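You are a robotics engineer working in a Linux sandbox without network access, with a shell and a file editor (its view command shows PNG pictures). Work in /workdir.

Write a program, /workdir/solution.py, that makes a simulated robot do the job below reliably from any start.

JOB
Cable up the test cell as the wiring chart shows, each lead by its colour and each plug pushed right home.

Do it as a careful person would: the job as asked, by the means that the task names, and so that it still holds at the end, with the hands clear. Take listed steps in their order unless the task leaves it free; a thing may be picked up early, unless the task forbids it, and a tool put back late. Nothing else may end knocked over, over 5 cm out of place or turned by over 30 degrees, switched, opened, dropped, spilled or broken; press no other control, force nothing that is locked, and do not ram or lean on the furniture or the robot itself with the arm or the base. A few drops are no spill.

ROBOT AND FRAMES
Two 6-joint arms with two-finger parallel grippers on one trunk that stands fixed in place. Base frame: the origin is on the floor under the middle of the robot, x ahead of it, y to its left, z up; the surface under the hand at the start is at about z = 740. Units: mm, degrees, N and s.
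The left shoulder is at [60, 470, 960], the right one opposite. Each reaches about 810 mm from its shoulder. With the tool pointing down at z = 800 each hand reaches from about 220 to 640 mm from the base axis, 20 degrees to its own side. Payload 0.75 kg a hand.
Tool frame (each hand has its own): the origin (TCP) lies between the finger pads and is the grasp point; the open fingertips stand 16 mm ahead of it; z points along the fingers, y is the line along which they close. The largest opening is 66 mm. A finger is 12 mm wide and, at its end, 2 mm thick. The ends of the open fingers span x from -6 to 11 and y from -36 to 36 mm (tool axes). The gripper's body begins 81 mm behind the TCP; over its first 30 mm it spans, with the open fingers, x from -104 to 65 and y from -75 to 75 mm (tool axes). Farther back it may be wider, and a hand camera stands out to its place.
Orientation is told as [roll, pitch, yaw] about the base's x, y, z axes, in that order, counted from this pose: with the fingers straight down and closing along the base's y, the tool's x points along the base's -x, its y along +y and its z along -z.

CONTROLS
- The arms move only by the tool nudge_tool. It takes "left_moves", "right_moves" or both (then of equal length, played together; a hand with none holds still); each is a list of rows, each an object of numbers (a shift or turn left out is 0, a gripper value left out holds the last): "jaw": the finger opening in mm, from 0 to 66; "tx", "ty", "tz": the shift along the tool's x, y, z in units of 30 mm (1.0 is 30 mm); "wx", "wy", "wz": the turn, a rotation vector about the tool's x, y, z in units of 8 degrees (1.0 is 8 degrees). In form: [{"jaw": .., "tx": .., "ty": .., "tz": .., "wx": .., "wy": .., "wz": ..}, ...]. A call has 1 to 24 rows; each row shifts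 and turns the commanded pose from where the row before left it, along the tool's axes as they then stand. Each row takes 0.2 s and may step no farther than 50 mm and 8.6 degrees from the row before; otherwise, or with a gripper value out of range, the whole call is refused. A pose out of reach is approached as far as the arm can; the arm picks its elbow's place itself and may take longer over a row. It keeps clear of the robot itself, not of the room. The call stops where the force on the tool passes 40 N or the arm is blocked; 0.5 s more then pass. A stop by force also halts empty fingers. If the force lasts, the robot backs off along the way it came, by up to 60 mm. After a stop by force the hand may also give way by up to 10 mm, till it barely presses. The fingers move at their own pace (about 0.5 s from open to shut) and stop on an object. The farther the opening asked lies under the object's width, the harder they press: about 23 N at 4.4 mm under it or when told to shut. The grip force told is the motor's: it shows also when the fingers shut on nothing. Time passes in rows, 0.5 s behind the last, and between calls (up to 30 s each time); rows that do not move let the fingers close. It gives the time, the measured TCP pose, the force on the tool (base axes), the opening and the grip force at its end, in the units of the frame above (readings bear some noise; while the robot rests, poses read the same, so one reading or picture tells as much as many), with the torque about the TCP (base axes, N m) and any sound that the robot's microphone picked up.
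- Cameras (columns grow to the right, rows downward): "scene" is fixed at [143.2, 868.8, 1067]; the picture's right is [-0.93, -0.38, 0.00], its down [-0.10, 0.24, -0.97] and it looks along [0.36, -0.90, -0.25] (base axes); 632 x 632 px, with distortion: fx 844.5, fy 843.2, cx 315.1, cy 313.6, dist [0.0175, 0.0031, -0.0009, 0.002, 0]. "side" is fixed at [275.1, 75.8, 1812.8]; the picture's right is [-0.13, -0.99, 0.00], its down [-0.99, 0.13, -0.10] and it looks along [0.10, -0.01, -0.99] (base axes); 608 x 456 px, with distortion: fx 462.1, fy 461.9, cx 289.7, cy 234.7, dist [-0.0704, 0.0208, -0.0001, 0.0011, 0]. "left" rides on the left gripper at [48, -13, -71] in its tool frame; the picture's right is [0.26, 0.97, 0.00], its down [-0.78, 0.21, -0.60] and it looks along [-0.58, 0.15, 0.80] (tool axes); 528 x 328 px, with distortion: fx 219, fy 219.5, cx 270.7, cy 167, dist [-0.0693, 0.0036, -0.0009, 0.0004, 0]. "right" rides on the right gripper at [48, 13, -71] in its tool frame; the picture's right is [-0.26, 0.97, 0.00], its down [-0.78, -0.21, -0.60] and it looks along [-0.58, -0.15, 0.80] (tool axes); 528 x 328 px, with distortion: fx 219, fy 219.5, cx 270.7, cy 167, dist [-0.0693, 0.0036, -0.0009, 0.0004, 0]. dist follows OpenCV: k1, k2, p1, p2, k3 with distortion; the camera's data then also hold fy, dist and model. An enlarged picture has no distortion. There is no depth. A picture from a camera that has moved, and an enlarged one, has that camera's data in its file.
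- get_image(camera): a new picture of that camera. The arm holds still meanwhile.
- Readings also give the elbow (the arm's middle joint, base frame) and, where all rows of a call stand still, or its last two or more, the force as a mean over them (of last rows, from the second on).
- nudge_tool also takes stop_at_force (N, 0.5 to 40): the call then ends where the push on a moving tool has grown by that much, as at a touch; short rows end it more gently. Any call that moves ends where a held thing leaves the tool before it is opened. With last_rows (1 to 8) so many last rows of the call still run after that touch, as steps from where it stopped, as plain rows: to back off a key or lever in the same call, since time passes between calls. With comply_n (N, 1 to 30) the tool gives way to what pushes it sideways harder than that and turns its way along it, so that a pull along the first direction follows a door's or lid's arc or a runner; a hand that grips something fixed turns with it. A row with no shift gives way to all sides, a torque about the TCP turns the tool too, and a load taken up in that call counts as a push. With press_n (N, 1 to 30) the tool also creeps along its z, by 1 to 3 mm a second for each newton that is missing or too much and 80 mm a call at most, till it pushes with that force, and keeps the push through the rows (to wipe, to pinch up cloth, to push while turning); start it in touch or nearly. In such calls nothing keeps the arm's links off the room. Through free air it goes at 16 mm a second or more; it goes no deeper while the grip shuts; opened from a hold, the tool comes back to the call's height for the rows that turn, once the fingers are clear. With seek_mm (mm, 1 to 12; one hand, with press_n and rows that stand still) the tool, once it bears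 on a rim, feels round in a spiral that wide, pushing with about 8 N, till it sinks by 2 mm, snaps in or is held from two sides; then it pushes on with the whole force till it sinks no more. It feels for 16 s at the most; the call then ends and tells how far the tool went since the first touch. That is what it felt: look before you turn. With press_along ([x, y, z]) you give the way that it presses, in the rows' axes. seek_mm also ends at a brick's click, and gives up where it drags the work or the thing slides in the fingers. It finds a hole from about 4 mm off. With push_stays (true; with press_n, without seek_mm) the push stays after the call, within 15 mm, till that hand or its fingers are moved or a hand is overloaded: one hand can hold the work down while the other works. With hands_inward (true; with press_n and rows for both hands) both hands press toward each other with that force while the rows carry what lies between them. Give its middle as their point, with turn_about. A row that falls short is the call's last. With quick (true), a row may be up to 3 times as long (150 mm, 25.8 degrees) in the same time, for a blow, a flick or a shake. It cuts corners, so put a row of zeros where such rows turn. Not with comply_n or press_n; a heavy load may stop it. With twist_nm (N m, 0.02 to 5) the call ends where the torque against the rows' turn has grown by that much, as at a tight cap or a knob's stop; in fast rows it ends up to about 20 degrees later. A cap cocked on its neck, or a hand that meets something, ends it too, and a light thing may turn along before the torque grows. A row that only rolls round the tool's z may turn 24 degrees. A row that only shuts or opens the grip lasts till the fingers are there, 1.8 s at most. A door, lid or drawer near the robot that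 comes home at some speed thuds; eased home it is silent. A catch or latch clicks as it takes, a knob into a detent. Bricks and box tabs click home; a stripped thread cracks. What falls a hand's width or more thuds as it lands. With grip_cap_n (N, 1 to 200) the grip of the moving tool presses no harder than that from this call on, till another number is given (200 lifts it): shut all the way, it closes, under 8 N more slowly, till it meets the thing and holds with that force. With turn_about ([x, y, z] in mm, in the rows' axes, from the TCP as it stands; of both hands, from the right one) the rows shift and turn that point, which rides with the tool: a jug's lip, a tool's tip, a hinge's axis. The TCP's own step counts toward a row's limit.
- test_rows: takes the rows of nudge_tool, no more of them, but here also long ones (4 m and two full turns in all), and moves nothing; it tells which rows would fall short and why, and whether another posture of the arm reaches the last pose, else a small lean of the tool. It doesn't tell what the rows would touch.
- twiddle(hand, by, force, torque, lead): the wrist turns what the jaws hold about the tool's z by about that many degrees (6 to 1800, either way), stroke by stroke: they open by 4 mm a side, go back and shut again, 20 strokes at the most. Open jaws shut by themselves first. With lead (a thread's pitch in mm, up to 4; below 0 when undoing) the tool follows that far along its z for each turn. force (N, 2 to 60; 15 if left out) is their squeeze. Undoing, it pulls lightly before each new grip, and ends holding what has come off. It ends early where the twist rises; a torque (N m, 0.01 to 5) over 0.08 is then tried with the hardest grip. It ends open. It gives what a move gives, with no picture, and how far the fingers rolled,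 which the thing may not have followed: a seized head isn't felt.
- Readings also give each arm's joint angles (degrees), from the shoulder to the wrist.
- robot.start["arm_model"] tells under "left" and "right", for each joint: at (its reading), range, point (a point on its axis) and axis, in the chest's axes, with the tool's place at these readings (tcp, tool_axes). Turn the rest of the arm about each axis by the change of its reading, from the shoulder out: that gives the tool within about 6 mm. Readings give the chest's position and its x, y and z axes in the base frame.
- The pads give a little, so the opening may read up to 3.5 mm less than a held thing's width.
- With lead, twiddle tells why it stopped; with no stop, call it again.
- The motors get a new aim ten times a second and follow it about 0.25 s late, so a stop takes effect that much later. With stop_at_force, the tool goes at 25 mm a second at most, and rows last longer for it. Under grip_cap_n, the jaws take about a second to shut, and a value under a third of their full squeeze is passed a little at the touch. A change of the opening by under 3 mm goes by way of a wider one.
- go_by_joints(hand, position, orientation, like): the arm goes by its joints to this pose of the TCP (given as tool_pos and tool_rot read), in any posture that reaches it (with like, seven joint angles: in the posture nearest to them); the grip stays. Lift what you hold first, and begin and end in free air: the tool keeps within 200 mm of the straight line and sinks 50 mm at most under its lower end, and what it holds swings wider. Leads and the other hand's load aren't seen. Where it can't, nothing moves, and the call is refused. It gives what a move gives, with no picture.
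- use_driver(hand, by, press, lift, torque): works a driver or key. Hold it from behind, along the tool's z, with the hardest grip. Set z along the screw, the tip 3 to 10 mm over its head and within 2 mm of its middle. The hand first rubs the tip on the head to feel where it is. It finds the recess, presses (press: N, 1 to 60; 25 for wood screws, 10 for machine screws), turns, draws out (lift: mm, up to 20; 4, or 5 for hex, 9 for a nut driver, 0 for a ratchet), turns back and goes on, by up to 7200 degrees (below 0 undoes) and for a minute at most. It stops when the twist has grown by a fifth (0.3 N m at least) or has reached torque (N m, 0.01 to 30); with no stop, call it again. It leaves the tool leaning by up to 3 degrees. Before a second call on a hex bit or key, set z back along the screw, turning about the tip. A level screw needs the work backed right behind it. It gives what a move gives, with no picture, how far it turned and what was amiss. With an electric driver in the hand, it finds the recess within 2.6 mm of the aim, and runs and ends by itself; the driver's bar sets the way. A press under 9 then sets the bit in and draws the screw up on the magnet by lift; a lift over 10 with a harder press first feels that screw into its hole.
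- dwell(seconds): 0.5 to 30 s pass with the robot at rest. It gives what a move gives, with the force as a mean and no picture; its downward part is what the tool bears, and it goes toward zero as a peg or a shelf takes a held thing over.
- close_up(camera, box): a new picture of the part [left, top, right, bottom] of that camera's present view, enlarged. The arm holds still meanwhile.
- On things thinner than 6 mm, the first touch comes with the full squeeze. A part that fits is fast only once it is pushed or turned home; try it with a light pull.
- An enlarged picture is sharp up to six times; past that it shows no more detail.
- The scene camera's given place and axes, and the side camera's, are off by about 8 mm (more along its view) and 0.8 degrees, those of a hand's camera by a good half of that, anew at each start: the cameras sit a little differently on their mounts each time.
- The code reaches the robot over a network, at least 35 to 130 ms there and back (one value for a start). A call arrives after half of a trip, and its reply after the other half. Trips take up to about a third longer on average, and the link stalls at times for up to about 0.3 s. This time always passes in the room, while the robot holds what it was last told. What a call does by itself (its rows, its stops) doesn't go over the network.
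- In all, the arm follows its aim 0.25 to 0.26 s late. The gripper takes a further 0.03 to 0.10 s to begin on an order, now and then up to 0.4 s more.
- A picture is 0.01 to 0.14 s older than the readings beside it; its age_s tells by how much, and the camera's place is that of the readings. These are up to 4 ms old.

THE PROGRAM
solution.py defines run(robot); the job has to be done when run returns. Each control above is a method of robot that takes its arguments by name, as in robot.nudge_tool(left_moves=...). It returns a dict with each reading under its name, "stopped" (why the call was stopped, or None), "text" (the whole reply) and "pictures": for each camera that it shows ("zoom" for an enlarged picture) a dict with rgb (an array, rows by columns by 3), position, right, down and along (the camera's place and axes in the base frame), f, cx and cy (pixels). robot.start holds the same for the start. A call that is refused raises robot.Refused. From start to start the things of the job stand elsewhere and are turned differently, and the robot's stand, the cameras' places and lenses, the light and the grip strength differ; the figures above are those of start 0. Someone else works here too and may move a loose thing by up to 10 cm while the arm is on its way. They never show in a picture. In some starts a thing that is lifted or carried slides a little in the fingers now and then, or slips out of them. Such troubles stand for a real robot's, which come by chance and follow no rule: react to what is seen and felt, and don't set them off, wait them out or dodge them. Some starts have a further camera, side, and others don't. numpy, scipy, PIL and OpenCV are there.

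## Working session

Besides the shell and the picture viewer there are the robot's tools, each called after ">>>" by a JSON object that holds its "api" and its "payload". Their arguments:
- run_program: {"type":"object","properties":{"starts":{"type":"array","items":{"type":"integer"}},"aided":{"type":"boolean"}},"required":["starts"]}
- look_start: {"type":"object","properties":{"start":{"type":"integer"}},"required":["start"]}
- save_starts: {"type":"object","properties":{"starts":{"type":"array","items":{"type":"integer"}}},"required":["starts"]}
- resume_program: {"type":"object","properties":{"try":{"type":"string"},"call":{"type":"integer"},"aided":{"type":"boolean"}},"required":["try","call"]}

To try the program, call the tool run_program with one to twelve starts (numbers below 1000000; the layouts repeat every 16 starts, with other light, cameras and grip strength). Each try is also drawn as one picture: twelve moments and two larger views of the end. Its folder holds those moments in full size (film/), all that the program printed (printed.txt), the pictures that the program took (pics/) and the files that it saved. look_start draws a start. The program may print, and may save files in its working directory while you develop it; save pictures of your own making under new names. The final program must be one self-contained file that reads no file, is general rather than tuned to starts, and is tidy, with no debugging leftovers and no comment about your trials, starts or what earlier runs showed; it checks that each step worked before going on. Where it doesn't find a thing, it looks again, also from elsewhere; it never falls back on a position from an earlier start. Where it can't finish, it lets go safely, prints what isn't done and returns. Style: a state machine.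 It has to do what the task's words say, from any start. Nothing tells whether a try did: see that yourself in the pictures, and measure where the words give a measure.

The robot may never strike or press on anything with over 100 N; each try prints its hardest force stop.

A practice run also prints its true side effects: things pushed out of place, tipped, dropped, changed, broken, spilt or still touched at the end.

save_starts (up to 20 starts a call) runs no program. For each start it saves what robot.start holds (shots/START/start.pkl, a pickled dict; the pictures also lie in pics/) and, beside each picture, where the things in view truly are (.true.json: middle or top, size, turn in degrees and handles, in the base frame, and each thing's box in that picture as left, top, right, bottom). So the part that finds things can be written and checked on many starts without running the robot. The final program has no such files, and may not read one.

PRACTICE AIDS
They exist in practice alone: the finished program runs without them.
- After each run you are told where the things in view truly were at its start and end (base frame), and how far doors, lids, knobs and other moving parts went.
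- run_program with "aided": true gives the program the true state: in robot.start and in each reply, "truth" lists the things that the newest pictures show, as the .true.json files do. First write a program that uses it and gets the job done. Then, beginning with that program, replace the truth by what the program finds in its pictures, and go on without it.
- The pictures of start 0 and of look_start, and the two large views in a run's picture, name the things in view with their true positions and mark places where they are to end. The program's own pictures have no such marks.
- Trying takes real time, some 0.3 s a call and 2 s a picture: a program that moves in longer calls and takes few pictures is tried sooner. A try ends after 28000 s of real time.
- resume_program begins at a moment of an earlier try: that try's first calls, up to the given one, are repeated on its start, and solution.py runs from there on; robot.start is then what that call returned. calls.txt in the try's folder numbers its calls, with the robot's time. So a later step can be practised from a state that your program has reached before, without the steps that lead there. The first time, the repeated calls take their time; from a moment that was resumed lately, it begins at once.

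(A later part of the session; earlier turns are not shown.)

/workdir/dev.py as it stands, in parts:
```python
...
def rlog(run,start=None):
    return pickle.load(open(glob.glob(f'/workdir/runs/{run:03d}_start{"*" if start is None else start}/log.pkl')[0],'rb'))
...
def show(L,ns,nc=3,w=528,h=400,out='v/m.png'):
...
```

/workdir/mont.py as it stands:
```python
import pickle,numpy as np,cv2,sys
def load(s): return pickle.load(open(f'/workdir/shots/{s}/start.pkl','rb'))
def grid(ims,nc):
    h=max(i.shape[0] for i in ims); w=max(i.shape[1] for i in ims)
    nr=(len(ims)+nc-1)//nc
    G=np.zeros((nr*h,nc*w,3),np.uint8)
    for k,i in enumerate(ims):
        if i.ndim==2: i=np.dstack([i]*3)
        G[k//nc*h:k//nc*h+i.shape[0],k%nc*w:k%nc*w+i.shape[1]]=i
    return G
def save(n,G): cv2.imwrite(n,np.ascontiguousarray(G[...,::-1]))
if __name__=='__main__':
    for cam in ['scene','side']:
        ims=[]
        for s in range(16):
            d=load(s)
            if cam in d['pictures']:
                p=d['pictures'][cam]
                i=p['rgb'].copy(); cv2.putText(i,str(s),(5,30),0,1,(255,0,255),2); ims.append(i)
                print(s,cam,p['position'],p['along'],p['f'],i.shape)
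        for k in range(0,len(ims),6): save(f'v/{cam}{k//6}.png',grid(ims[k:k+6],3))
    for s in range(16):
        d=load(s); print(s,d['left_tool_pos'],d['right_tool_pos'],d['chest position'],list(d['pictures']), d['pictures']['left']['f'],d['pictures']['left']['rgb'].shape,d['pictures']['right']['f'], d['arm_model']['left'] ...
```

```bash
cd /workdir && grep -v "skew\|search" runs/017_start0/printed.txt | cut -c1-200 | sed -n '1,330p'
```

```text
[0] choose   t=0
[1] survey green  t=0.0
   [3] jaw 66 65.9 F [ 5.3 -6.2 -1. ]
   tips True [ 50.65 -10.15 -72.65]
   [7] front controller [ 3.09  0.19 -1.32 -1.63 -2.46 -4.04] 46 / 46
   [10] front enabling switch [-0.37  0.41 -0.16  1.89  2.25  0.57] 23 / 24
   [11] front stop station [ 2.59  1.6  -1.64  0.34  1.5   0.81] 19 / 19
   [13] front stop station [-1.21 -0.4   0.08 -0.99  1.8  -4.7 ] 19 / 19
   [15] front stop station [ 4.78  0.53 -2.41  0.18  1.83  0.29] 19 / 19
   [17] front enabling switch [ 1.83 -0.07 -0.76  0.51  1.26  0.38] 24 / 24
   [19] front enabling switch [ 0.41 -0.18 -0.02  0.7   1.24  0.34] 24 / 24
   [21] front controller [ 3.9  -0.11 -1.41 -0.13 -0.54  1.04] 27 / 46
   [23] front controller [ 3.29  0.01 -1.5   0.26  0.02  0.77] 25 / 46
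[23] find green  t=27.5
   [26] sightings [([-63.0, 82.0], -20, 1.21), ([-39.0, 174.0], -10, 1.2)]
[26] approach green ('enabling switch', 'ENABLE') t=32.1
   grip Grip(tilt=22, swivel=0, lean=0, height=4.5)
   [28] sightings [([-43.0, 171.0], -10, 1.25), ([-98.0, 179.0], 170, 0.9)]
   [28] plug 0.97 [509.98 165.96 744.76   0.26   0.67 -23.71] in hand [ -4.24  -5.69 -70.76   0.22   0.52  -5.5 ]
[28] grasp green  t=35.5
   [29] step to [491. 174. 782.] miss [-1.9   1.25 -2.83  0.15  0.23 -0.23] F [-2.5  0.7  1.3] 26.1
   [30] step to [491. 174. 782.] miss [ 1.    0.05 -0.56  0.22 -0.25 -0.22] F [ 0.   0.2 -5.1] 26.1
   [31] plug 0.99 [509.91 165.36 744.62  -0.14   1.49 -24.02] in hand [ -0.51  -1.16 -23.36  -0.86   0.85  -0.1 ]
   [32] step to [491. 174. 768.] miss [ 1.43  1.7  -0.22 -0.21  0.08  0.25] F [-5.   3.2  2.9] 26.1
   [33] step to [491. 174. 758.] miss [ 0.72 -1.29  2.25 -0.22 -0.36  0.12] F [-3.6  1.5  3.7] 26.1
   [34] plug 0.99 [510.46 165.17 745.02   1.96   0.54 -24.06] in hand [-0.68  0.97 -2.03  2.28 -0.07 -0.14]
   [35] jaw 0 12.2 F [-5.5  4.3  3. ]
[35] carry green  t=46.2
   [36] step to [487. 173. 800.] miss [-0.6   0.14  0.09  0.17 -0.08  0.17] F [ 6.3 -5.5 -5. ] 12.1
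   [37] step to [466. 209. 800.] miss [ 0.05  0.5   1.21 -0.09 -0.18  0.02] F [ 6.5 -4.8 -3.7] 12.1
[37] sight green  t=50.2
   [38] step nose [-47.13  -1.25  -1.87] turn [-0.17 -0.07 -0.32] F [-6.7  5.   1.9] 12.1
   [39] plug 1.0 [500.69 202.68 778.61   0.84  -1.08  -9.01] in hand [-0.25  0.28 -1.82  1.07 -1.   -0.76]
   [40] front enabling switch [ 0.03 -0.87 -0.63  0.34  0.4   0.39] 9 / 24
[40] align green  t=52.0
   [41] step nose [-26.07  -1.34   0.62] turn [ 0.03 -0.1  -0.2 ] F [-6.7  4.8  0.8] 12.1
   [42] front enabling switch [-0.2   0.53  0.44  0.06 -0.02  0.03] 7 / 24
   [43] adv nose [-14.06   0.11   0.21] turn [-0.01  0.02 -0.23] F [-7.   5.2  1.4] 12.1
   [44] plug 0.99 [532.9  199.01 780.23   0.68   0.31  -7.58] in hand [-0.34  0.26 -1.81  1.33 -1.05 -0.6 ]
   [45] front enabling switch [ 0.24  0.03 -0.01  0.03  0.02  0.  ] 4 / 24
   [46] adv nose [-8.48  0.64 -0.5 ] turn [-0.01  0.37  0.32] F [-8.   4.8  2.7] 12.1
   [47] adv nose [-4.26 -0.52  0.24] turn [-0.04  0.17  0.12] F [-6.7  4.7  1.6] 12.1
   [48] adv nose [-1.97 -0.83 -0.2 ] turn [-0.05  0.07  0.12] F [-7.2  5.6  2.4] 12.1
[48] push green ('enabling switch', 'ENABLE') t=62.1
   [49] {'press_n': 5} F [-14.8   9.1   5.8] gap 12.1 [] ('nose', array([ 7.21, -0.04, -1.38]))
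   [50] {'press_n': 15} F [-21.3  11.7   9.3] gap 12.1 ['heard: snap'] ('nose', array([13.06, -0.4 , -3.76]))
   [51] {'press_n': 1} F [ 0.1 -1.2  6.2] gap 12.1 [] ('nose', array([12.96, -0.41, -3.93]))
[51] release green  t=67.3
   [52] jaw 31 31.0 F [-0.1 -1.2  0.3]
   [54] step to [532. 198. 837.] miss [-1.2  -1.8   0.51 -0.17  0.13 -0.37] F [ 5.2 -3.4 -3.3] 31.0
[54] choose green  t=72.2
[54] find green  t=72.2
   [56] sightings [([-61.0, 87.0], -10, 1.22)]
[56] approach green ('controller', 'ENABLE') t=75.4
   grip Grip(tilt=22, swivel=0, lean=0, height=4.5)
   [58] sightings [([-66.0, 84.0], -10, 1.25), ([-121.0, 93.0], 170, 0.87)]
   [58] plug 0.99 [475.23  83.47 745.     1.84   0.26 -23.55] in hand [ -4.99  -4.61 -71.05   1.64   0.17  -5.01]
[58] grasp green  t=78.4
   [59] step to [456.  91. 782.] miss [ 1.01 -0.22  1.63 -0.06 -0.11  0.05] F [ 0.9 -0.1  3.2] 25.9
   [60] plug 0.95 [475.32  83.83 745.44   2.48   0.55 -23.6 ] in hand [ -0.89  -0.58 -25.07   0.58   0.53  -0.11]
   [61] step to [456.  92. 769.] miss [-0.1  -0.63  0.58 -0.19  0.03 -0.15] F [-4.2  3.9  3.2] 25.9
   [62] step to [456.  92. 759.] miss [ 0.1  -0.93 -0.21 -0.06  0.07 -0.22] F [-4.7  5.7  3.7] 25.9
   [63] plug 0.99 [475.79  83.57 745.72   4.36  -0.36 -23.51] in hand [ 0.07  0.79  0.31  2.09 -0.53  0.33]
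   [64] jaw 0 12.1 F [-6.2  5.7  1.9]
[64] carry green  t=87.2
   [65] step to [457.  90. 800.] miss [-1.1   1.08 -3.98  0.64  0.24  0.18] F [ 1.2  0.1 -5.8] 12.1
   [66] step to [451.  90. 800.] miss [ 0.32  0.66 -0.85  0.06  0.04  0.04] F [-5.9  7.4  1.8] 12.1
[66] sight green  t=91.4
   [67] step nose [-45.72   0.01  -0.94] turn [ 0.13 -0.08 -0.23] F [-6.6  7.   0.9] 12.1
   [68] plug 0.86 [487.43  84.56 779.71  -0.51  -1.    -8.76] in hand [-0.04  0.23  0.66 -0.58 -1.5  -0.32]
   [69] front controller [-1.32  1.32  0.23 -0.05 -0.15 -0.58] 8 / 46
[69] align green  t=93.2
   [70] step nose [-26.34  -0.07  -1.14] turn [-0.25  0.15 -0.23] F [-7.3  7.5  0.6] 12.0
   [71] front controller [-0.31  0.25 -0.15  0.03 -0.07  0.04] 7 / 46
   [72] adv nose [-14.76  -0.36  -0.4 ] turn [-0.17  0.21  0.17] F [-7.9  9.7  0.9] 12.0
   [73] plug 0.95 [516.74  81.56 779.65  -0.44  -0.17  -8.61] in hand [-0.04  0.21  0.64 -0.79 -1.66 -0.35]
   [74] front controller [-0.02 -0.13  0.15  0.02 -0.01  0.03] 5 / 46
   [75] adv nose [-8.44  0.55 -0.84] turn [ 0.18  0.29 -0.07] F [-8.5  8.   1.9] 12.0
   [76] adv nose [-4.73 -0.4  -0.  ] turn [ 0.16  0.19 -0.07] F [-8.6  8.7  1.8] 12.0
   [77] adv nose [-1.72  0.46  0.18] turn [ 0.16  0.19 -0.07] F [-8.7  9.2  2. ] 12.0
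[77] push green ('controller', 'ENABLE') t=103.2
   [78] {'press_n': 5} F [-12.2   9.9   3.9] gap 12.0 [] ('nose', array([ 7.22,  0.02, -0.9 ]))
   [79] {'press_n': 15} F [-26.6  20.5   9.8] gap 12.1 ['heard: snap'] ('nose', array([13.36, -0.15, -2.64]))
   [80] {'press_n': 1} F [-6.5  4.8  3.1] gap 12.1 [] ('nose', array([12.94, -0.36, -3.07]))
[80] release green  t=108.4
   [81] jaw 31 30.9 F [-2.2  2.8  0.9]
   [83] step to [515.  82. 835.] miss [ 0.68 -1.    1.81 -0.18 -0.47 -0.24] F [ 8.7 -7.4 -3.4] 30.9
[83] choose green  t=113.2
[83] find red  t=113.2
   [85] sightings [([-78.0, 308.0], -30, 1.27), ([-125.0, 230.0], -30, 1.15)]
[85] approach red ('stop station', 'STOP') t=116.3
   grip Grip(tilt=15, swivel=0, lean=0, height=4.5)
   [87] sightings [([-83.0, 304.0], -30, 1.29), ([-132.0, 332.0], 150, 0.86)]
   [87] plug 0.96 [490.54 307.32 745.13  -1.29   2.89 -40.59] in hand [ -3.5   -7.96 -71.71  -2.32   2.08  -2.09]
[87] grasp red  t=119.9
   [88] step to [477. 320. 783.] miss [ 2.72 -0.2   2.   -0.3  -0.63  0.11] F [-2.3 -0.5  2.9] 26.0
   [89] step to [477. 320. 783.] miss [-1.36  1.98 -1.73  0.28  0.46  0.24] F [-2.   2.9  1.4] 26.0
   [90] plug 0.94 [492.02 306.7  745.37  -0.66   3.51 -40.69] in hand [  5.02   0.76 -21.55   0.47   0.26  -0.33]
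   [91] step to [479. 319. 770.] miss [-0.53  0.27  0.51 -0.02  0.34  0.  ] F [-6.1  2.2  3.3] 26.0
   [92] step to [479. 319. 760.] miss [-0.53  0.16 -0.09  0.04  0.42  0.1 ] F [-0.1  0.7  3.3] 26.0
   [93] plug 0.97 [493.02 306.09 745.91  -0.35   3.23 -40.87] in hand [ 1.71  0.5   0.69  0.63 -0.5  -0.28]
   [94] jaw 0 12.3 F [ 0.2 -0.3  2.9]
[94] carry red  t=129.9
   [95] step to [479. 317. 800.] miss [ 0.8   0.   -0.48  0.08 -0.21 -0.06] F [-0.2  0.3 -5.3] 12.3
   [96] step to [481. 336. 800.] miss [ 2.64 -1.42  3.03 -0.24 -0.89  0.12] F [ 4.8 -1.3 -3.6] 12.3
[96] sight red  t=135.2
   [97] step nose [-45.67  -0.15  -0.3 ] turn [-0.16  0.11  0.2 ] F [-6.9  2.8  1.5] 12.3
   [98] plug 1.0 [517.43 330.62 779.57  -0.84   0.32  -7.35] in hand [ 1.92  0.13  0.61 -0.69 -0.33  0.57]
   [99] front stop station [ 0.47  0.98 -0.47  0.16  0.58  0.11] 8 / 19
[99] align red  t=137.0
   [100] step nose [-27.17  -1.61  -0.4 ] turn [-0.15 -0.04  0.1 ] F [-7.1  2.   1.4] 12.2
   [101] front stop station [-0.43  0.18  0.79 -0.02 -0.05 -0.25] 6 / 19
   [102] adv nose [-14.65   1.32  -0.91] turn [ 0.15 -0.14  0.12] F [-6.8  2.8  1.6] 12.2
   [103] plug 0.96 [548.42 328.59 779.54   0.62   0.23  -8.22] in hand [ 2.04  0.14  0.47 -0.39 -0.47  0.5 ]
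   [104] front stop station [ 0.26  0.2   0.38  0.06 -0.    0.02] 5 / 19
   [105] adv nose [-8.39  0.83 -0.25] turn [ 0.53 -0.45 -0.22] F [-7.4  3.2  1.5] 12.2
   [106] adv nose [-4.93  0.01 -1.71] turn [ 0.53 -0.45 -0.22] F [-7.6  0.9  1.6] 12.2
   [107] adv nose [-1.16 -0.12  0.37] turn [ 0.61 -0.57 -0.2 ] F [-8.   2.5  2. ] 12.2
[107] push red ('stop station', 'STOP') t=146.8
   [108] {'press_n': 5} F [-12.7   3.6   2.7] gap 12.2 [] ('nose', array([ 7.69,  0.37, -1.48]))
   [109] {'press_n': 15} F [-26.2   7.1  11.4] gap 12.3 ['heard: snap'] ('nose', array([15.01,  0.95, -3.13]))
   [110] {'press_n': 1} F [-0.6 -0.4  4.7] gap 12.2 [] ('nose', array([14.76,  0.48, -3.36]))
[110] release red  t=152.0
   [111] jaw 31 30.8 F [-0.1  0.   0.2]
   [113] step to [548. 328. 836.] miss [-2.21  1.1   1.15  0.11  0.08 -0.28] F [-1.2  0.3 -2.7] 30.8
[113] choose red  t=156.8
[113] find red  t=156.8
   [115] sightings [([-125.0, 229.0], -30, 1.13)]
[115] approach red ('controller', 'STOP') t=160.0
   grip Grip(tilt=22, swivel=0, lean=0, height=4.5)
   [117] sightings [([-130.0, 225.0], -30, 1.1)]
   [117] plug 0.42 [443.92 233.9  729.1  -21.13  -5.35 -29.64] in hand [  2.69  -6.18 -90.93 -18.29 -11.5    8.93]
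red lead: the plug is not where it was seen
[117] choose red  t=163.2
[117] find red  t=163.2
   [119] sightings [([-125.0, 229.0], -30, 1.14)]
[119] approach red ('controller', 'STOP') t=165.9
   grip Grip(tilt=29, swivel=0, lean=-8, height=8.333333333333334)
   [121] sightings [([-165.0, 239.0], 150, 0.99)]
   [121] plug 0.44 [393.01 253.77 747.81 -10.06   9.61 159.  ] in hand [ -18.08   -1.86  -71.86   13.48    5.62 -161.51]
red lead: the plug is not where it was seen
[121] choose red  t=169.0
[121] find red  t=169.0
   [123] sightings [([-125.0, 229.0], -30, 1.13)]
[123] approach red ('controller', 'STOP') t=171.8
   grip Grip(tilt=29, swivel=0, lean=-8, height=7.333333333333333)
   [125] sightings [([-164.0, 239.0], 150, 0.96)]
   [125] plug 0.42 [389.74 270.91 769.7   -8.43   0.05 140.5 ] in hand [-30.77  -2.   -50.68  -8.   -15.51 178.08]
red lead: the plug is not where it was seen
[125] choose red  t=175.1
[127] survey white  t=1.5
   [129] jaw 66 65.8 F [-4.3 -4.1 -0.1]
   tips True [ 46.59  15.   -71.33]
   [133] front controller [ 3.4   0.27 -0.87  1.39 -0.49  2.35] 38 / 46
   [136] front cell camera [ 1.64  0.11 -0.61 -1.23  0.75 -0.22] 15 / 17
   [137] front network switch [ 0.64 -0.59 -0.86  0.05 -0.13 -0.13] 23 / 23
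   [139] front network switch [-0.97  0.05  1.04  0.02  0.67 -0.13] 23 / 23
   [141] front network switch [-1.56  0.24  1.07  0.22  1.17  0.03] 22 / 23
   [144] front cell camera [ 5.68 -0.47 -2.74 -0.1   1.5   0.26] 17 / 17
   [146] front cell camera [ 3.04 -0.18 -2.12  0.08  2.03  0.2 ] 17 / 17
   [148] front controller [ 3.71  0.42 -1.34 -0.05  0.62  0.04] 21 / 46
   [150] front controller [-2.46  0.18  0.93  0.08  1.17  0.06] 20 / 46
[150] find white  t=205.8
   [153] sightings [([-52.0, 2.0], 0, 1.27), ([-67.0, -92.0], -10, 1.26)]
[153] approach white ('cell camera', 'USB') t=210.4
   grip Grip(tilt=22, swivel=0, lean=0, height=4.5)
   [155] sightings [([-63.0, -94.0], -10, 1.28)]
   [155] plug 1.0 [456.37 -97.04 746.47  -0.54   1.53 -16.75] in hand [  0.74   2.61 -70.26  -0.49   1.71   1.85]
[155] grasp white  t=213.6
   [156] step to [437. -91. 786.] miss [ 0.15  1.16 -0.66  0.14  0.06 -0.22] F [-4.5 -6.5  2.5] 30.3
   [157] plug 1.0 [456.74 -97.2  746.64  -0.33   1.78 -16.75] in hand [  1.24  -0.97 -23.07   0.05   0.17   0.22]
   [158] step to [437. -91. 772.] miss [ 0.22  1.07  0.38  0.37 -0.22 -0.15] F [ 0.4 -0.1  2.7] 30.3
   [159] step to [437. -91. 762.] miss [ 0.23 -0.42 -0.31  0.04  0.23 -0.02] F [-5.4 -5.3  2.3] 30.3
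   [160] plug 1.0 [457.02 -97.13 746.97  -0.37   1.36 -16.75] in hand [-0.06  0.49  0.52  0.06 -0.64  0.02]
   [161] jaw 0 15.9 F [-6.  -7.5  2.7]
[161] carry white  t=222.4
   [162] step to [429. -89. 820.] miss [-0.77 -0.75 -3.09 -0.35  0.13  0.07] F [ 7.5  9.8 -4.7] 15.9
   [163] step to [ 414. -200.  820.] miss [ 1.92  0.92  2.47  0.11 -0.19  0.13] F [ 6.1  6.2 -3.7] 15.9
[163] sight white  t=228.0
   [164] step nose [-46.1   -0.5    0.18] turn [0.15 0.01 0.23] F [-4.6 -3.4  3. ] 15.9
   [165] plug 0.97 [ 450.61 -206.36  780.43    0.14   -1.71   -8.29] in hand [ 0.55 -0.29  0.24  0.11 -2.37  0.26]
   [166] front cell camera [0.02 0.32 0.06 0.23 1.22 0.38] 5 / 17
[166] align white  t=230.4
   [167] step nose [-26.54   0.18  -1.15] turn [-0.08 -0.09 -0.09] F [-6.3 -4.9  2.3] 15.9
   [168] front cell camera [-0.83  0.72 -0.62  0.33  0.43  0.2 ] 4 / 17
   [169] adv nose [-14.3   -0.35  -0.85] turn [-0.36  0.02 -0.18] F [-6.5 -5.   1.1] 15.9
   [170] plug 0.99 [ 479.99 -209.42  779.75    0.31    3.43   -8.67] in hand [-0.35  0.06  1.17 -0.03 -0.55 -0.01]
   [171] front cell camera [-0.3   0.31 -0.04  0.14  0.2   0.05] 4 / 17
   [172] adv nose [-8.41 -0.6   0.29] turn [-0.42  1.68 -0.48] F [-6.3 -5.2  1.4] 15.9
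   [173] adv nose [-4.42 -0.84 -0.28] turn [-0.51  1.69 -0.41] F [-4.  -2.2  2.3] 15.9
   [174] adv nose [-1.98  0.92 -0.57] turn [-0.54  1.6  -0.01] F [-5.8 -5.4  1.7] 15.9
[174] push white ('cell camera', 'USB') t=240.3
   [175] {'press_n': 5} F [-12.8  -7.3   6. ] gap 15.9 [] ('nose', array([ 0.45,  1.62, -0.16]))
   [176] {'press_n': 15, 'seek_mm': 3} F [-3.9 -2.8  3.4] gap 15.9 ['the right tool went since the first touch: [6.8, -1.0, -0.8]', 'heard: snap', 'stopped in row 3 (right hand): it sank and bears aga
   [177] {'press_n': 1} F [-9.9 -6.2  1.3] gap 15.9 [] ('nose', array([ 9.39,  1.81, -1.39]))
[177] release white  t=249.2
   [178] jaw 35 35.0 F [-6.6 -3.5  2.4]
   [180] step to [ 478. -207.  840.] miss [-0.62  1.98  2.9   0.19 -0.04  0.46] F [ 4.9  4.2 -3.2] 35.0
[180] choose white  t=254.1
[180] find white  t=254.1
   [182] sightings [([-52.0, 3.0], 10, 1.28)]
[182] approach white ('controller', 'USB') t=257.7
   grip Grip(tilt=22, swivel=0, lean=0, height=4.5)
   [184] sightings [([-50.0, 3.0], 10, 1.29)]
   [184] plug 1.0 [482.21  -5.55 745.1   -0.48   3.03   2.18] in hand [ -4.08   3.95 -68.92  -0.01   2.72   0.96]
[184] grasp white  t=261.1
   [185] step to [462.  -6. 785.] miss [ 0.13  3.04  1.48  0.72 -0.04  0.15] F [-6.8 -8.3  1.5] 29.9
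   [186] step to [462.  -6. 785.] miss [ 1.11  0.58  0.07  0.14 -0.42 -0.24] F [-2.1 -3.   1.4] 29.9
   [187] plug 1.0 [482.94  -6.01 745.26  -0.44   2.69   2.14] in hand [  0.56  -0.92 -24.04  -0.11   0.09   0.2 ]
   [188] step to [463.  -7. 771.] miss [ 0.18  0.04  1.04 -0.09  0.02 -0.07] F [1.  2.3 2.6] 29.9
   [189] step to [463.  -7. 761.] miss [-0.63 -0.87 -1.96 -0.09 -0.08  0.33] F [4.4 8.4 6.4] 29.3
   [190] plug 0.99 [483.84  -6.45 745.51  -0.1    2.03   2.22] in hand [ 1.41  0.34  2.07  0.43 -0.59 -0.24]
   [191] jaw 0 16.0 F [-6.4 -8.4  2.9]
[191] carry white  t=271.1
   [192] step to [442.  -4. 820.] miss [-1.71 -3.03 -6.46 -0.66  0.51 -0.12] F [ 7.  11.1 -5.2] 16.0
   [193] step to [429. -86. 820.] miss [-1.1   1.17  2.07  0.14 -0.04  0.21] F [ 7.8 10.4 -3.7] 16.0
[193] sight white  t=276.4
   [194] step nose [-46.09  -1.02  -0.48] turn [-0.    0.2   0.04] F [-6.1 -6.6  2.3] 16.0
   [195] plug 0.87 [466.72 -93.27 779.78   0.35  -0.25  -8.85] in hand [ 1.54 -0.03  2.16  0.4  -1.01 -0.22]
   [196] front controller [-0.46  0.89 -0.33  0.47  1.32  0.97] 4 / 46
[196] align white  t=278.8
   [197] step nose [-25.86  -0.38  -0.21] turn [-0.14 -0.11 -0.19] F [-7.9 -8.1  1.3] 16.0
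   [198] front controller [-0.51  0.37 -0.01  0.21  0.32  0.16] 4 / 46
   [199] adv nose [-14.66  -0.26   0.71] turn [ 0.13 -0.2  -0.18] F [-6.6 -7.8  1.3] 16.0
   [200] plug 0.9 [498.63 -96.81 780.27   1.49  -2.17  -7.08] in hand [ 3.34 -0.59  0.32  1.16 -4.52  0.45]
   [201] front controller [-0.33  0.16 -0.26  0.08  0.14  0.05] 3 / 46
   [202] adv nose [-8.15  1.26 -0.5 ] turn [0.36 0.46 0.6 ] F [-7.7 -8.7  1.4] 16.0
   [203] adv nose [-3.82 -0.45 -0.14] turn [0.36 0.46 0.3 ] F [-8.1 -9.   0.3] 16.0
   [204] adv nose [-0.69  0.86  0.64] turn [0.46 0.44 0.22] F [-7.4 -7.7  1.4] 16.0
[204] push white ('controller', 'USB') t=289.1
   [205] {'press_n': 5} F [-16.9 -13.8   6. ] gap 16.0 [] ('nose', array([ 1.88,  2.3 , -0.44]))
   [206] {'press_n': 15, 'seek_mm': 3} F [6.6 5.7 4.8] gap 16.1 ['the right tool went since the first touch: [10.9, -1.6, -2.8]', 'heard: snap', 'stopped in row 3 (right hand): the force on the tool p
   [207] {'press_n': 1} F [-16.4 -14.6   2.7] gap 16.0 [] ('nose', array([11.67,  2.29, -4.03]))
[207] release white  t=296.8
   [208] jaw 35 35.3 F [-9.2 -8.3  1.9]
   [210] step to [496. -91. 842.] miss [-1.09  0.7  -0.01 -0.11 -0.08  0.28] F [ 9.6  9.3 -2.5] 35.3
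[210] choose white  t=301.8
[210] find yellow  t=301.8
   [212] sightings [([-126.0, -319.0], -30, 1.28), ([-79.0, -243.0], -30, 1.12)]
[212] approach yellow ('network switch', '2') t=304.8
   grip Grip(tilt=15, swivel=0, lean=0, height=4.5)
   [214] sightings [([-121.0, -321.0], -30, 1.29)]
   [214] plug 1.0 [ 367.28 -314.53  746.7    -0.88   -0.89  -38.66] in hand [  2.62   1.84 -69.24  -0.42  -1.    -1.49]
[214] grasp yellow  t=308.1
   [215] step to [ 352. -303.  785.] miss [ 1.11  2.29  0.33  0.07 -0.15  0.24] F [-3.2 -2.1  2.3] 28.0
   [216] plug 1.0 [ 367.96 -314.59  747.83    0.21   -0.82  -38.51] in hand [  0.63  -2.04 -23.11   0.84   0.48  -0.1 ]
   [217] step to [ 353. -303.  773.] miss [ 1.13  1.33 -0.22 -0.19 -0.01  0.17] F [0.5 1.6 3.9] 28.0
   [218] step to [ 353. -303.  763.] miss [-0.57 -1.19  0.09  0.3  -0.05 -0.32] F [0.1 1.3 3.4] 28.0
   [219] plug 1.0 [ 368.6  -314.98  748.15   -0.14   -0.92  -38.65] in hand [ 0.48  1.35  0.15 -0.55 -0.34  0.2 ]
   [220] jaw 0 14.0 F [0.9 0.5 2.2]
[220] carry yellow  t=316.9
   [221] step to [ 352. -305.  820.] miss [ 0.09  0.2   2.22  0.22 -0.34 -0.4 ] F [-0.4 -0.2 -5.8] 14.0
   [222] step to [ 387. -374.  820.] miss [ 0.66 -0.37  1.74 -0.06 -0.34  0.26] F [ 7.1  3.7 -3.6] 14.0
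[222] sight yellow  t=322.1
   [223] step nose [-45.37   0.26  -0.53] turn [-0.09 -0.02 -0.06] F [-5.3 -2.1  3.4] 14.0
   [224] plug 1.0 [ 422.75 -379.93  780.26   -0.99   -0.81  -10.  ] in hand [ 1.11 -0.33  0.68 -0.83 -1.19 -1.03]
   [225] front network switch [-1.57  2.   -0.94  1.25  0.32  0.  ] 3 / 23
[225] align yellow  t=324.5
   [226] step nose [-25.65  -0.7   -0.07] turn [ 0.04 -0.03 -0.18] F [-5.8 -0.2  2.5] 14.0
   [227] front network switch [-0.8   1.45  0.13  0.32  0.19 -0.03] 3 / 23
   [228] adv nose [-14.8   -0.12  -0.3 ] turn [-0.24  0.12 -0.06] F [-6.5 -1.2  0.8] 14.0
   [229] plug 1.0 [ 450.51 -380.46  779.25    1.66    0.32   -8.88] in hand [ 1.05 -0.35  0.7  -0.51 -1.34 -0.91]
   [230] front network switch [-0.47  0.35  0.25  0.12  0.11 -0.02] 3 / 23
   [231] adv nose [-8.16 -0.65 -0.15] turn [-0.1  -0.26  0.07] F [-6.5 -0.6  1. ] 14.0
   [232] adv nose [-3.51  0.05 -0.32] turn [0.31 0.27 0.24] F [-5.8 -1.1  1.3] 14.0
   [233] adv nose [-2.1   0.7   0.37] turn [0.31 0.27 0.24] F [-6.4 -0.6  1.9] 14.0
[233] push yellow ('network switch', '2') t=334.0
   [234] {'press_n': 5} F [-12.3  -2.1   5.8] gap 13.9 [] ('nose', array([ 7.01,  0.8 , -0.54]))
   [235] {'press_n': 15} F [-21.7  -3.5   7.9] gap 13.9 [] ('nose', array([ 9.69,  1.14, -5.67]))
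   [236] {'press_n': 19} F [-26.9  -2.    7.5] gap 14.0 [] ('nose', array([11.21,  1.6 , -8.69]))
   [237] {'press_n': 23} F [-33.4  -3.2  11.6] gap 14.0 [] ('nose', array([ 14.31,   1.36, -10.61]))
   [238] {'press_n': 1} F [-3.7  1.3  2.2] gap 13.9 [] ('nose', array([14.96,  0.85, -9.76]))
[238] withdraw yellow  t=342.8
   [240] step to [ 431. -377.  787.] miss [ 2.94  0.78  5.85  0.49 -1.02  0.13] F [-0.3 -1.3  0.2] 13.9
[240] sight yellow  t=347.1
   [241] step nose [-45.58  -0.37   0.13] turn [0.21 0.29 0.12] F [ 6.8  1.6 -4.6] 13.9
   [242] plug 1.0 [ 415.14 -374.66  784.67    2.05   -1.6    -7.85] in hand [-3.75 -0.21  4.14 -0.23 -3.69  0.13]
   [243] front network switch [ 0.15 -0.72 -1.1  -0.08  0.03  0.08] 3 / 23
[243] align yellow  t=349.5
   [244] step nose [-26.92   1.32  -0.57] turn [ 0.22 -0.    0.38] F [-6.5 -1.3  1.8] 13.9
   [245] front network switch [-0.02  0.92  1.01  0.09  0.14 -0.01] 3 / 23
   [246] adv nose [-13.38   0.87  -0.61] turn [0.08 0.19 0.07] F [-6.1 -1.1  1.9] 13.9
   [247] plug 1.0 [ 451.86 -379.22  779.14    1.95    0.58   -8.87] in hand [-3.73 -0.24  3.99 -0.08 -3.95  0.09]
   [248] front network switch [-0.08  0.61  0.29  0.08  0.06 -0.01] 3 / 23
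   [249] adv nose [-8.15 -0.03  0.33] turn [0.07 0.18 0.1 ] F [-6.3 -1.3  1.6] 13.9
   [250] adv nose [-4.94  0.19  0.77] turn [0.07 0.18 0.1 ] F [-5.9 -0.9  2. ] 13.9
   [251] adv nose [-0.63 -0.8  -0.54] turn [0.07 0.18 0.1 ] F [-5.8 -1.6  2. ] 13.9
[251] push yellow ('network switch', '2') t=360.0
   [252] {'press_n': 5} F [-12.3  -1.9   7.6] gap 13.9 [] ('nose', array([ 6.9 ,  0.63, -0.26]))
   [253] {'press_n': 15} F [-21.2  -2.    8.5] gap 13.9 [] ('nose', array([ 9.98,  0.99, -5.2 ]))
   [254] {'press_n': 19} F [-29.4  -3.6  12.4] gap 13.9 [] ('nose', array([11.4 ,  1.33, -6.98]))
   [255] {'press_n': 23} F [-31.3  -3.4  15.2] gap 13.9 [] ('nose', array([11.64,  1.48, -7.26]))
   [256] {'press_n': 1} F [-3.1  1.4  4.9] gap 13.9 [] ('nose', array([11.45,  0.55, -6.78]))
[256] withdraw yellow  t=368.9
   [258] step to [ 436. -377.  785.] miss [ 1.78  1.64  2.76  0.21 -0.87  0.36] F [ 1.5  0.7 -1.4] 13.9
[258] sight yellow  t=372.9
   [259] step nose [-45.62   0.76  -0.25] turn [0.17 0.15 0.02] F [ 7.   2.2 -4. ] 13.9
   [260] plug 1.0 [ 418.41 -373.4   782.79    1.63   -5.95   -8.26] in hand [ -5.3   -0.32   4.13   0.07 -10.77   0.81]
   [261] front network switch [-0.09 -0.63 -0.68 -0.04 -0.29  0.37] 4 / 23
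[261] align yellow  t=375.4
   [262] step nose [-26.16   0.29   0.03] turn [ 0.   -0.12 -0.14] F [-6.4 -1.2  1.4] 13.9
   [263] front network switch [-0.52  1.65  1.4   0.28  0.31 -0.05] 3 / 23
   [264] adv nose [-14.63  -0.32  -0.51] turn [0.01 0.15 0.02] F [-6.1 -1.4  1.8] 13.9
   [265] plug 1.0 [ 449.98 -378.67  780.35    2.66    0.45   -8.58] in hand [ -5.26  -0.37   3.97   0.69 -11.13   0.85]
   [266] front network switch [-0.12  0.    0.71  0.11  0.12 -0.02] 3 / 23
   [267] adv nose [-8.85 -0.01 -0.25] turn [ 0.42 -0.08 -0.01] F [-7.  -1.5  1.8] 13.9
   [268] adv nose [-3.81  0.7   1.01] turn [ 0.42 -0.08 -0.01] F [-6.4 -1.6  1.6] 13.9
   [269] adv nose [-1.22  0.32 -0.77] turn [ 0.44  0.02 -0.01] F [-6.9 -1.   1.2] 13.9
[269] push yellow ('network switch', '2') t=385.4
   [270] {'press_n': 5} F [-14.9  -3.2   5.9] gap 13.9 [] ('nose', array([ 7.08,  0.52, -0.64]))
   [271] {'press_n': 15} F [-18.1  -3.6  15.9] gap 14.0 [] ('nose', array([ 7.04,  0.62, -0.78]))
   [272] {'press_n': 19} F [-4.1 -0.3  4. ] gap 14.1 ['stopped in row 5 (right hand): the force on the tool passed its limit at 40 N (the readings are from after the stop); the commanded pose is now t
   [273] {'press_n': 23} F [-2.1 -0.4  7.5] gap 14.1 ['stopped in row 5 (right hand): the force on the tool passed its limit at 40 N (the readings are from after the stop); the commanded pose is now t
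   [274] {'press_n': 1} F [-10.6  -1.9   3.6] gap 14.1 [] ('nose', array([ 4.43,  0.86, -0.22]))
[274] withdraw yellow  t=393.4
   [276] step to [ 439. -377.  794.] miss [ 1.24  1.37 -0.91  0.02 -0.41 -0.1 ] F [ 5.9  1.  -3.2] 14.1
[276] sight yellow  t=396.9
   [277] step nose [-44.7   -0.48  -0.39] turn [0.05 0.1  0.08] F [ 7.2  2.2 -3. ] 14.1
   [278] plug 1.0 [ 420.15 -374.37  781.72    1.83    1.     -8.71] in hand [ -5.21  -0.37   3.96   0.31 -11.09   0.62]
   [279] front network switch [ 0.31 -0.84 -1.41 -0.64 -0.16 -0.24] 6 / 23
[279] align yellow  t=399.3
   [280] step nose [-24.9   -0.47   0.14] turn [-0.36  0.01  0.2 ] F [-6.3 -1.1  1.4] 14.1
   [281] front network switch [-0.12  0.76  0.84  0.48  0.15 -0.02] 3 / 23
   [282] adv nose [-13.64  -0.75   0.01] turn [-0.95 -0.05  0.11] F [-7.5 -1.9  1.1] 14.1
   [283] plug 0.99 [ 450.95 -379.2   781.03    1.4     0.47   -8.77] in hand [ -5.23  -0.38   3.92   0.65 -11.3    0.62]
   [284] front network switch [-0.1  -0.01  0.57  0.08  0.1  -0.02] 3 / 23
   [285] adv nose [-8.15 -0.58  0.7 ] turn [-0.74 -0.39  0.09] F [-6.6 -1.1  2.2] 14.1
   [286] adv nose [-4.55 -0.07 -0.61] turn [-0.77 -0.49  0.09] F [-6.5 -1.8  1.3] 14.1
   [287] adv nose [-0.48  0.9   0.29] turn [-0.74 -0.39  0.09] F [-6.9 -1.1  2.5] 14.1
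[287] push yellow ('network switch', '2') t=409.2
```

View /workdir/runs/017_start1/film.png

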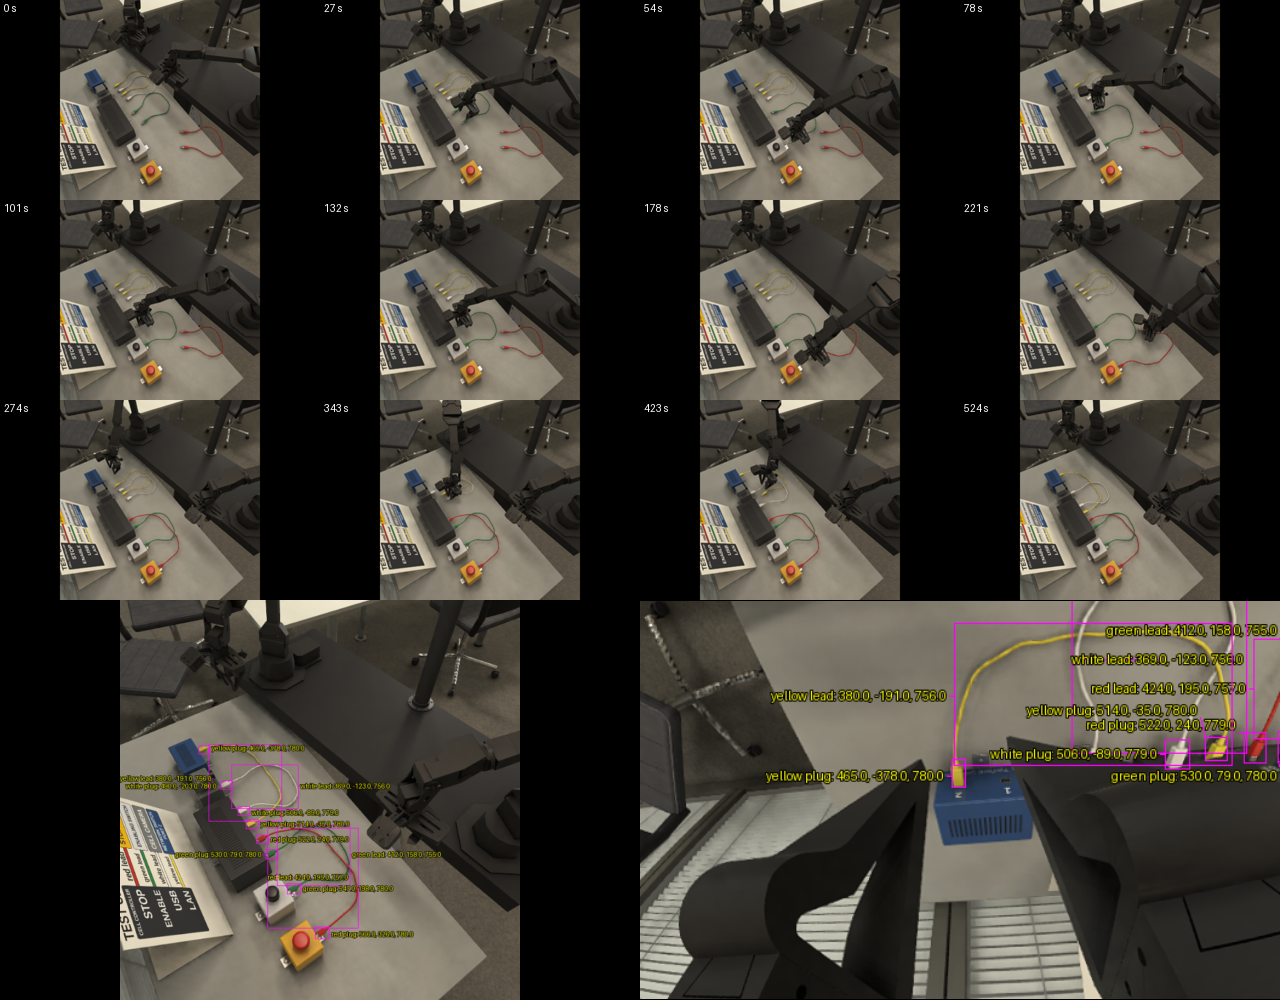

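```bash
cd /workdir && grep "press_n\|\] push\|lead:" runs/017_start0/printed.txt | cut -c1-420 | sed -n '38,75p' | grep -v "where it was"; echo; grep -B1 "press_n\|lead:" runs/017_start1/printed.txt | cut -c1-420; grep -B1 "\] push" runs/017_start1/printed.txt | grep adv; python3 -c "
exec(open('dev.py').read())
L=rlog(17,0); show(L,[115,117,121,373,229,230],3)"
```

```text
   [271] {'press_n': 15} F [-18.1  -3.6  15.9] gap 14.0 [] ('nose', array([ 7.04,  0.62, -0.78]))
   [272] {'press_n': 19} F [-4.1 -0.3  4. ] gap 14.1 ['stopped in row 5 (right hand): the force on the tool passed its limit at 40 N (the readings are from after the stop); the commanded pose is now the measured one'] ('nose', array([ 6.33,  0.53, -0.57]))
   [273] {'press_n': 23} F [-2.1 -0.4  7.5] gap 14.1 ['stopped in row 5 (right hand): the force on the tool passed its limit at 40 N (the readings are from after the stop); the commanded pose is now the measured one'] ('nose', array([ 4.45,  0.76, -0.32]))
   [274] {'press_n': 1} F [-10.6  -1.9   3.6] gap 14.1 [] ('nose', array([ 4.43,  0.86, -0.22]))
[287] push yellow ('network switch', '2') t=409.2
   [288] {'press_n': 5} F [-11.8  -2.3   5.4] gap 14.1 [] ('nose', array([ 6.91,  0.58, -0.62]))
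   [289] {'press_n': 15} F [-17.5  -3.3  15.2] gap 14.0 [] ('nose', array([ 7.44,  0.56, -0.75]))
   [290] {'press_n': 19} F [-4.8 -2.3  4.8] gap 14.0 ['stopped in row 4 (right hand): the force on the tool passed its limit at 40 N (the readings are from after the stop); the commanded pose is now the measured one'] ('nose', array([ 6.55,  0.32, -0.64]))
   [291] {'press_n': 23} F [-2.7 -0.1  6.5] gap 14.1 ['stopped in row 5 (right hand): the force on the tool passed its limit at 40 N (the readings are from after the stop); the commanded pose is now the measured one'] ('nose', array([ 4.99,  0.55, -0.15]))
   [292] {'press_n': 1} F [-11.9  -2.9   4.4] gap 14.1 [] ('nose', array([ 4.86,  0.63, -0.09]))
yellow lead: the plug does not go in
[321] push yellow ('network switch', '2') t=459.0
   [322] {'press_n': 5} F [-11.4  -1.9   5.3] gap 14.0 [] ('nose', array([ 7.12,  0.76, -0.99]))
   [323] {'press_n': 15} F [-21.8  -3.    7.3] gap 14.0 [] ('nose', array([10.08,  0.95, -5.37]))
   [324] {'press_n': 19} F [-27.7  -2.9  11. ] gap 14.0 [] ('nose', array([12.11,  1.35, -6.74]))
   [325] {'press_n': 23} F [-32.   -3.2  13.5] gap 14.1 ['heard: snap'] ('nose', array([15.1 ,  1.44, -8.14]))
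   [326] {'press_n': 1} F [-2.1  1.6  4.4] gap 14.0 [] ('nose', array([15.65,  0.86, -7.81]))
[357] push yellow ('controller', 'LAN') t=514.8
   [358] {'press_n': 5} F [-13.2 -15.2   5.2] gap 14.2 [] ('nose', array([ 2.49,  1.6 , -0.36]))
   [359] {'press_n': 15, 'seek_mm': 3} F [1.2 3.  3.9] gap 14.3 ['the right tool went since the first touch: [9.2, -0.4, -2.9]', 'heard: snap', 'stopped in row 3 (right hand): the force on the tool passed its limit at 40 N (the readings are from after the stop); the commanded pose is now the measured one'] ('nose', array([10.6 ,  2.2 , -4.91]))
   [360] {'press_n': 1} F [-14.6 -14.4   6.1] gap 14.3 [] ('nose', array([10.54,  2.37, -4.96]))

[47] push green ('enabling switch', 'ENABLE') t=61.1
   [48] {'press_n': 5} F [-13.2   8.2   4.7] gap 12.0 [] ('nose', array([ 6.77, -0.64, -0.53]))
   [49] {'press_n': 15} F [-24.7  13.5   9.5] gap 12.0 ['heard: snap'] ('nose', array([12.87, -0.9 , -2.44]))
   [50] {'press_n': 1} F [ 1.8 -1.7  6.1] gap 12.0 [] ('nose', array([12.91, -0.59, -2.62]))
--
[77] push green ('controller', 'ENABLE') t=105.9
   [78] {'press_n': 5} F [-16.2  12.5   3.2] gap 11.8 [] ('nose', array([ 1.29, -5.47, -3.5 ]))
   [79] {'press_n': 15, 'seek_mm': 3} F [-3.5  3.5  0. ] gap 11.8 ['the left tool went since the first touch: [0.3, -2.1, 2.1]', 'stopped in row 3 (left hand): the force on the tool passed its limit at 40 N (the readings are from after the stop); the commanded pose is now the measured one'] ('nose', array([  0.59, -10.  ,  -2.91]))
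   [80] {'press_n': 1} F [-14.5  10.7   1. ] gap 11.8 [] ('nose', array([  0.77, -11.48,  -2.59]))
--
[93] push green ('controller', 'ENABLE') t=134.8
   [94] {'press_n': 5} F [-14.7  13.    4.4] gap 11.8 [] ('nose', array([ 6.07, -0.13, -0.7 ]))
   [95] {'press_n': 15} F [-26.   21.8  10.3] gap 11.8 ['heard: snap'] ('nose', array([12.46, -0.5 , -1.83]))
   [96] {'press_n': 1} F [-0.3 -0.2  4.7] gap 11.8 [] ('nose', array([12.24, -0.41, -2.04]))
--
[130] push red ('stop station', 'STOP') t=189.0
   [131] {'press_n': 5} F [-15.4   3.7   2.9] gap 12.0 [] ('nose', array([ 6.69,  0.1 , -1.52]))
   [132] {'press_n': 15} F [-29.2   7.8  11.2] gap 12.0 ['heard: snap'] ('nose', array([13.12,  0.1 , -2.92]))
   [133] {'press_n': 1} F [-3.6  1.5  4.9] gap 12.0 [] ('nose', array([13.14,  0.02, -3.03]))
--
[164] push red ('controller', 'STOP') t=243.1
   [165] {'press_n': 5} F [-18.   17.    4.1] gap 11.7 [] ('nose', array([ 5.92, -0.43, -0.84]))
   [166] {'press_n': 15} F [-25.9  24.4   7.9] gap 11.8 [] ('nose', array([10.14, -1.15, -5.23]))
   [167] {'press_n': 19} F [-0.6 -0.1  4.7] gap 11.8 ['heard: snap', 'stopped in row 3 (left hand): the force on the tool passed its limit at 40 N (the readings are from after the stop); the commanded pose is now the measured one'] ('nose', array([11.  , -0.76, -5.78]))
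   [168] {'press_n': 1} F [-4.3  5.1  3.9] gap 11.8 [] ('nose', array([10.88, -0.71, -5.68]))
--
[220] push white ('cell camera', 'USB') t=315.8
   [221] {'press_n': 5} F [-11.4  -6.7   6. ] gap 15.8 [] ('nose', array([ 2.56,  1.5 , -0.11]))
   [222] {'press_n': 15, 'seek_mm': 3} F [-2.6 -2.4  2.5] gap 15.8 ['the right tool went since the first touch: [8.1, -1.1, -0.6]', 'heard: snap', 'stopped in row 3 (right hand): it sank and bears again, or is held from two sides; the commanded pose is now the measured one'] ('nose', array([ 9.59,  2.17, -1.47]))
   [223] {'press_n': 1} F [-10.4  -6.9   2.5] gap 15.8 [] ('nose', array([ 9.59,  2.26, -1.46]))
--
[249] push white ('controller', 'USB') t=360.0
   [250] {'press_n': 5} F [-11.9  -8.3   7.9] gap 15.8 [] ('nose', array([ 0.76,  1.85, -0.49]))
   [251] {'press_n': 15, 'seek_mm': 3} F [-3.8 -3.6  0.9] gap 15.9 ['the right tool went since the first touch: [5.6, -0.9, -0.6]', 'stopped in row 3 (right hand): it sank and bears again, or is held from two sides; the commanded pose is now the measured one'] ('nose', array([ 6.05,  1.9 , -1.5 ]))
   [252] {'press_n': 15} F [-25.6 -19.3   9. ] gap 15.9 ['heard: snap'] ('nose', array([10.13,  2.77, -1.99]))
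   [253] {'press_n': 1} F [-6.5 -2.9  7.5] gap 15.9 [] ('nose', array([ 9.97,  2.55, -2.14]))
--
[279] push yellow ('network switch', '2') t=404.3
   [280] {'press_n': 5} F [-9.5  0.2  9.2] gap 13.6 [] ('nose', array([ 0.81,  1.87, -1.71]))
   [281] {'press_n': 15, 'seek_mm': 3} F [-0.6  0.8  5.1] gap 13.6 ['the right tool went since the first touch: [11.3, -2.1, 0.8]', 'heard: snap', 'stopped in row 3 (right hand): it sank and bears again, or is held from two sides; the commanded pose is now the measured one'] ('nose', array([12.  ,  2.2 , -1.21]))
   [282] {'press_n': 1} F [-6.4 -0.7  4.1] gap 13.6 [] ('nose', array([11.98,  2.26, -1.27]))
--
[308] push yellow ('controller', 'LAN') t=449.8
   [309] {'press_n': 5} F [-14.8 -14.4   6. ] gap 13.9 [] ('nose', array([ 0.62,  2.12, -0.99]))
   [310] {'press_n': 15, 'seek_mm': 3} F [ -8.2 -10.7   0.4] gap 13.9 ['the right tool went since the first touch: [1.0, 0.1, 0.8]', 'stopped in row 3 (right hand): the arm was blocked; the commanded pose is now the measured one'] ('nose', array([ 0.52,  6.55, -1.57]))
   [311] {'press_n': 1} F [-12.  -12.4   0. ] gap 13.9 [] ('nose', array([ 0.44,  8.67, -1.45]))
--
[325] push yellow ('controller', 'LAN') t=483.3
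   [326] {'press_n': 5} F [-15.3 -15.3   5.9] gap 13.9 [] ('nose', array([ 4.33,  1.32, -0.42]))
   [327] {'press_n': 15} F [-26.9 -23.5  11.1] gap 14.0 [] ('nose', array([ 8.58,  3.18, -2.62]))
   [328] {'press_n': 19} F [-8.  -9.4  1.9] gap 14.0 ['stopped in row 4 (right hand): the force on the tool passed its limit at 40 N (the readings are from after the stop); the commanded pose is now the measured one'] ('nose', array([ 9.43,  2.24, -3.02]))
   [329] {'press_n': 23} F [6.8 9.2 3.4] gap 13.9 ['stopped in row 5 (right hand): the force on the tool passed its limit at 40 N (the readings are from after the stop); the commanded pose is now the measured one'] ('nose', array([10.68,  2.19, -3.8 ]))
   [330] {'press_n': 1} F [-16.4 -17.7   3. ] gap 13.9 [] ('nose', array([10.79,  2.62, -3.69]))
--
[343] push yellow ('controller', 'LAN') t=507.2
   [344] {'press_n': 5} F [-16.4 -15.    4.6] gap 13.9 [] ('nose', array([ 4.4 ,  1.93, -0.66]))
   [345] {'press_n': 15} F [-28.5 -23.7  10.4] gap 14.2 [] ('nose', array([ 9.05,  4.02, -2.42]))
   [346] {'press_n': 19} F [-3.5 -4.3  2.1] gap 14.1 ['heard: snap', 'stopped in row 5 (right hand): the force on the tool passed its limit at 40 N (the readings are from after the stop); the commanded pose is now the measured one'] ('nose', array([12.44,  3.27, -2.04]))
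   [347] {'press_n': 1} F [-6.8 -6.5  3.3] gap 14.1 [] ('nose', array([12.56,  3.55, -2.13]))
   [47] adv nose [-1.05 -0.46 -0.03] turn [-0.01  0.02 -0.09] F [-8.9  5.3  1.9] 12.0
   [77] adv nose [-1.62 -1.27  0.37] turn [-0.19 -0.13 -0.1 ] F [-9.2  9.2  1.9] 11.8
   [93] adv nose [-1.69 -0.14  0.19] turn [ 0.15  0.16 -0.11] F [-9.3  8.7  1.8] 11.8
   [130] adv nose [-0.83 -0.11 -0.17] turn [ 0.06 -0.03  0.24] F [-8.6  2.3  1.3] 12.0
   [164] adv nose [-1.77  0.32  0.08] turn [-0.21  0.09 -0.  ] F [-9.5 10.9  1.6] 11.8
   [220] adv nose [-0.88  0.69  0.4 ] turn [-0.17  0.26 -0.1 ] F [-4.5 -4.4  1. ] 15.9
   [249] adv nose [-1.32 -0.11 -1.07] turn [-0.21 -0.02 -0.01] F [-7.8 -7.9  2. ] 15.8
   [279] adv nose [-1.75  1.83 -0.3 ] turn [0.47 0.71 0.17] F [-6.2 -2.   2.2] 13.6
   [308] adv nose [-1.51  0.24 -0.66] turn [0.17 0.03 0.06] F [ -8.3 -10.4   2.5] 13.9
   [325] adv nose [-1.13 -0.4  -0.49] turn [-0.15 -0.07 -0.03] F [ -8.8 -10.5   1.7] 13.9
   [343] adv nose [-1.16 -1.56  0.39] turn [-0.31  0.53 -0.26] F [-6.7 -9.5  2.6] 13.9
```

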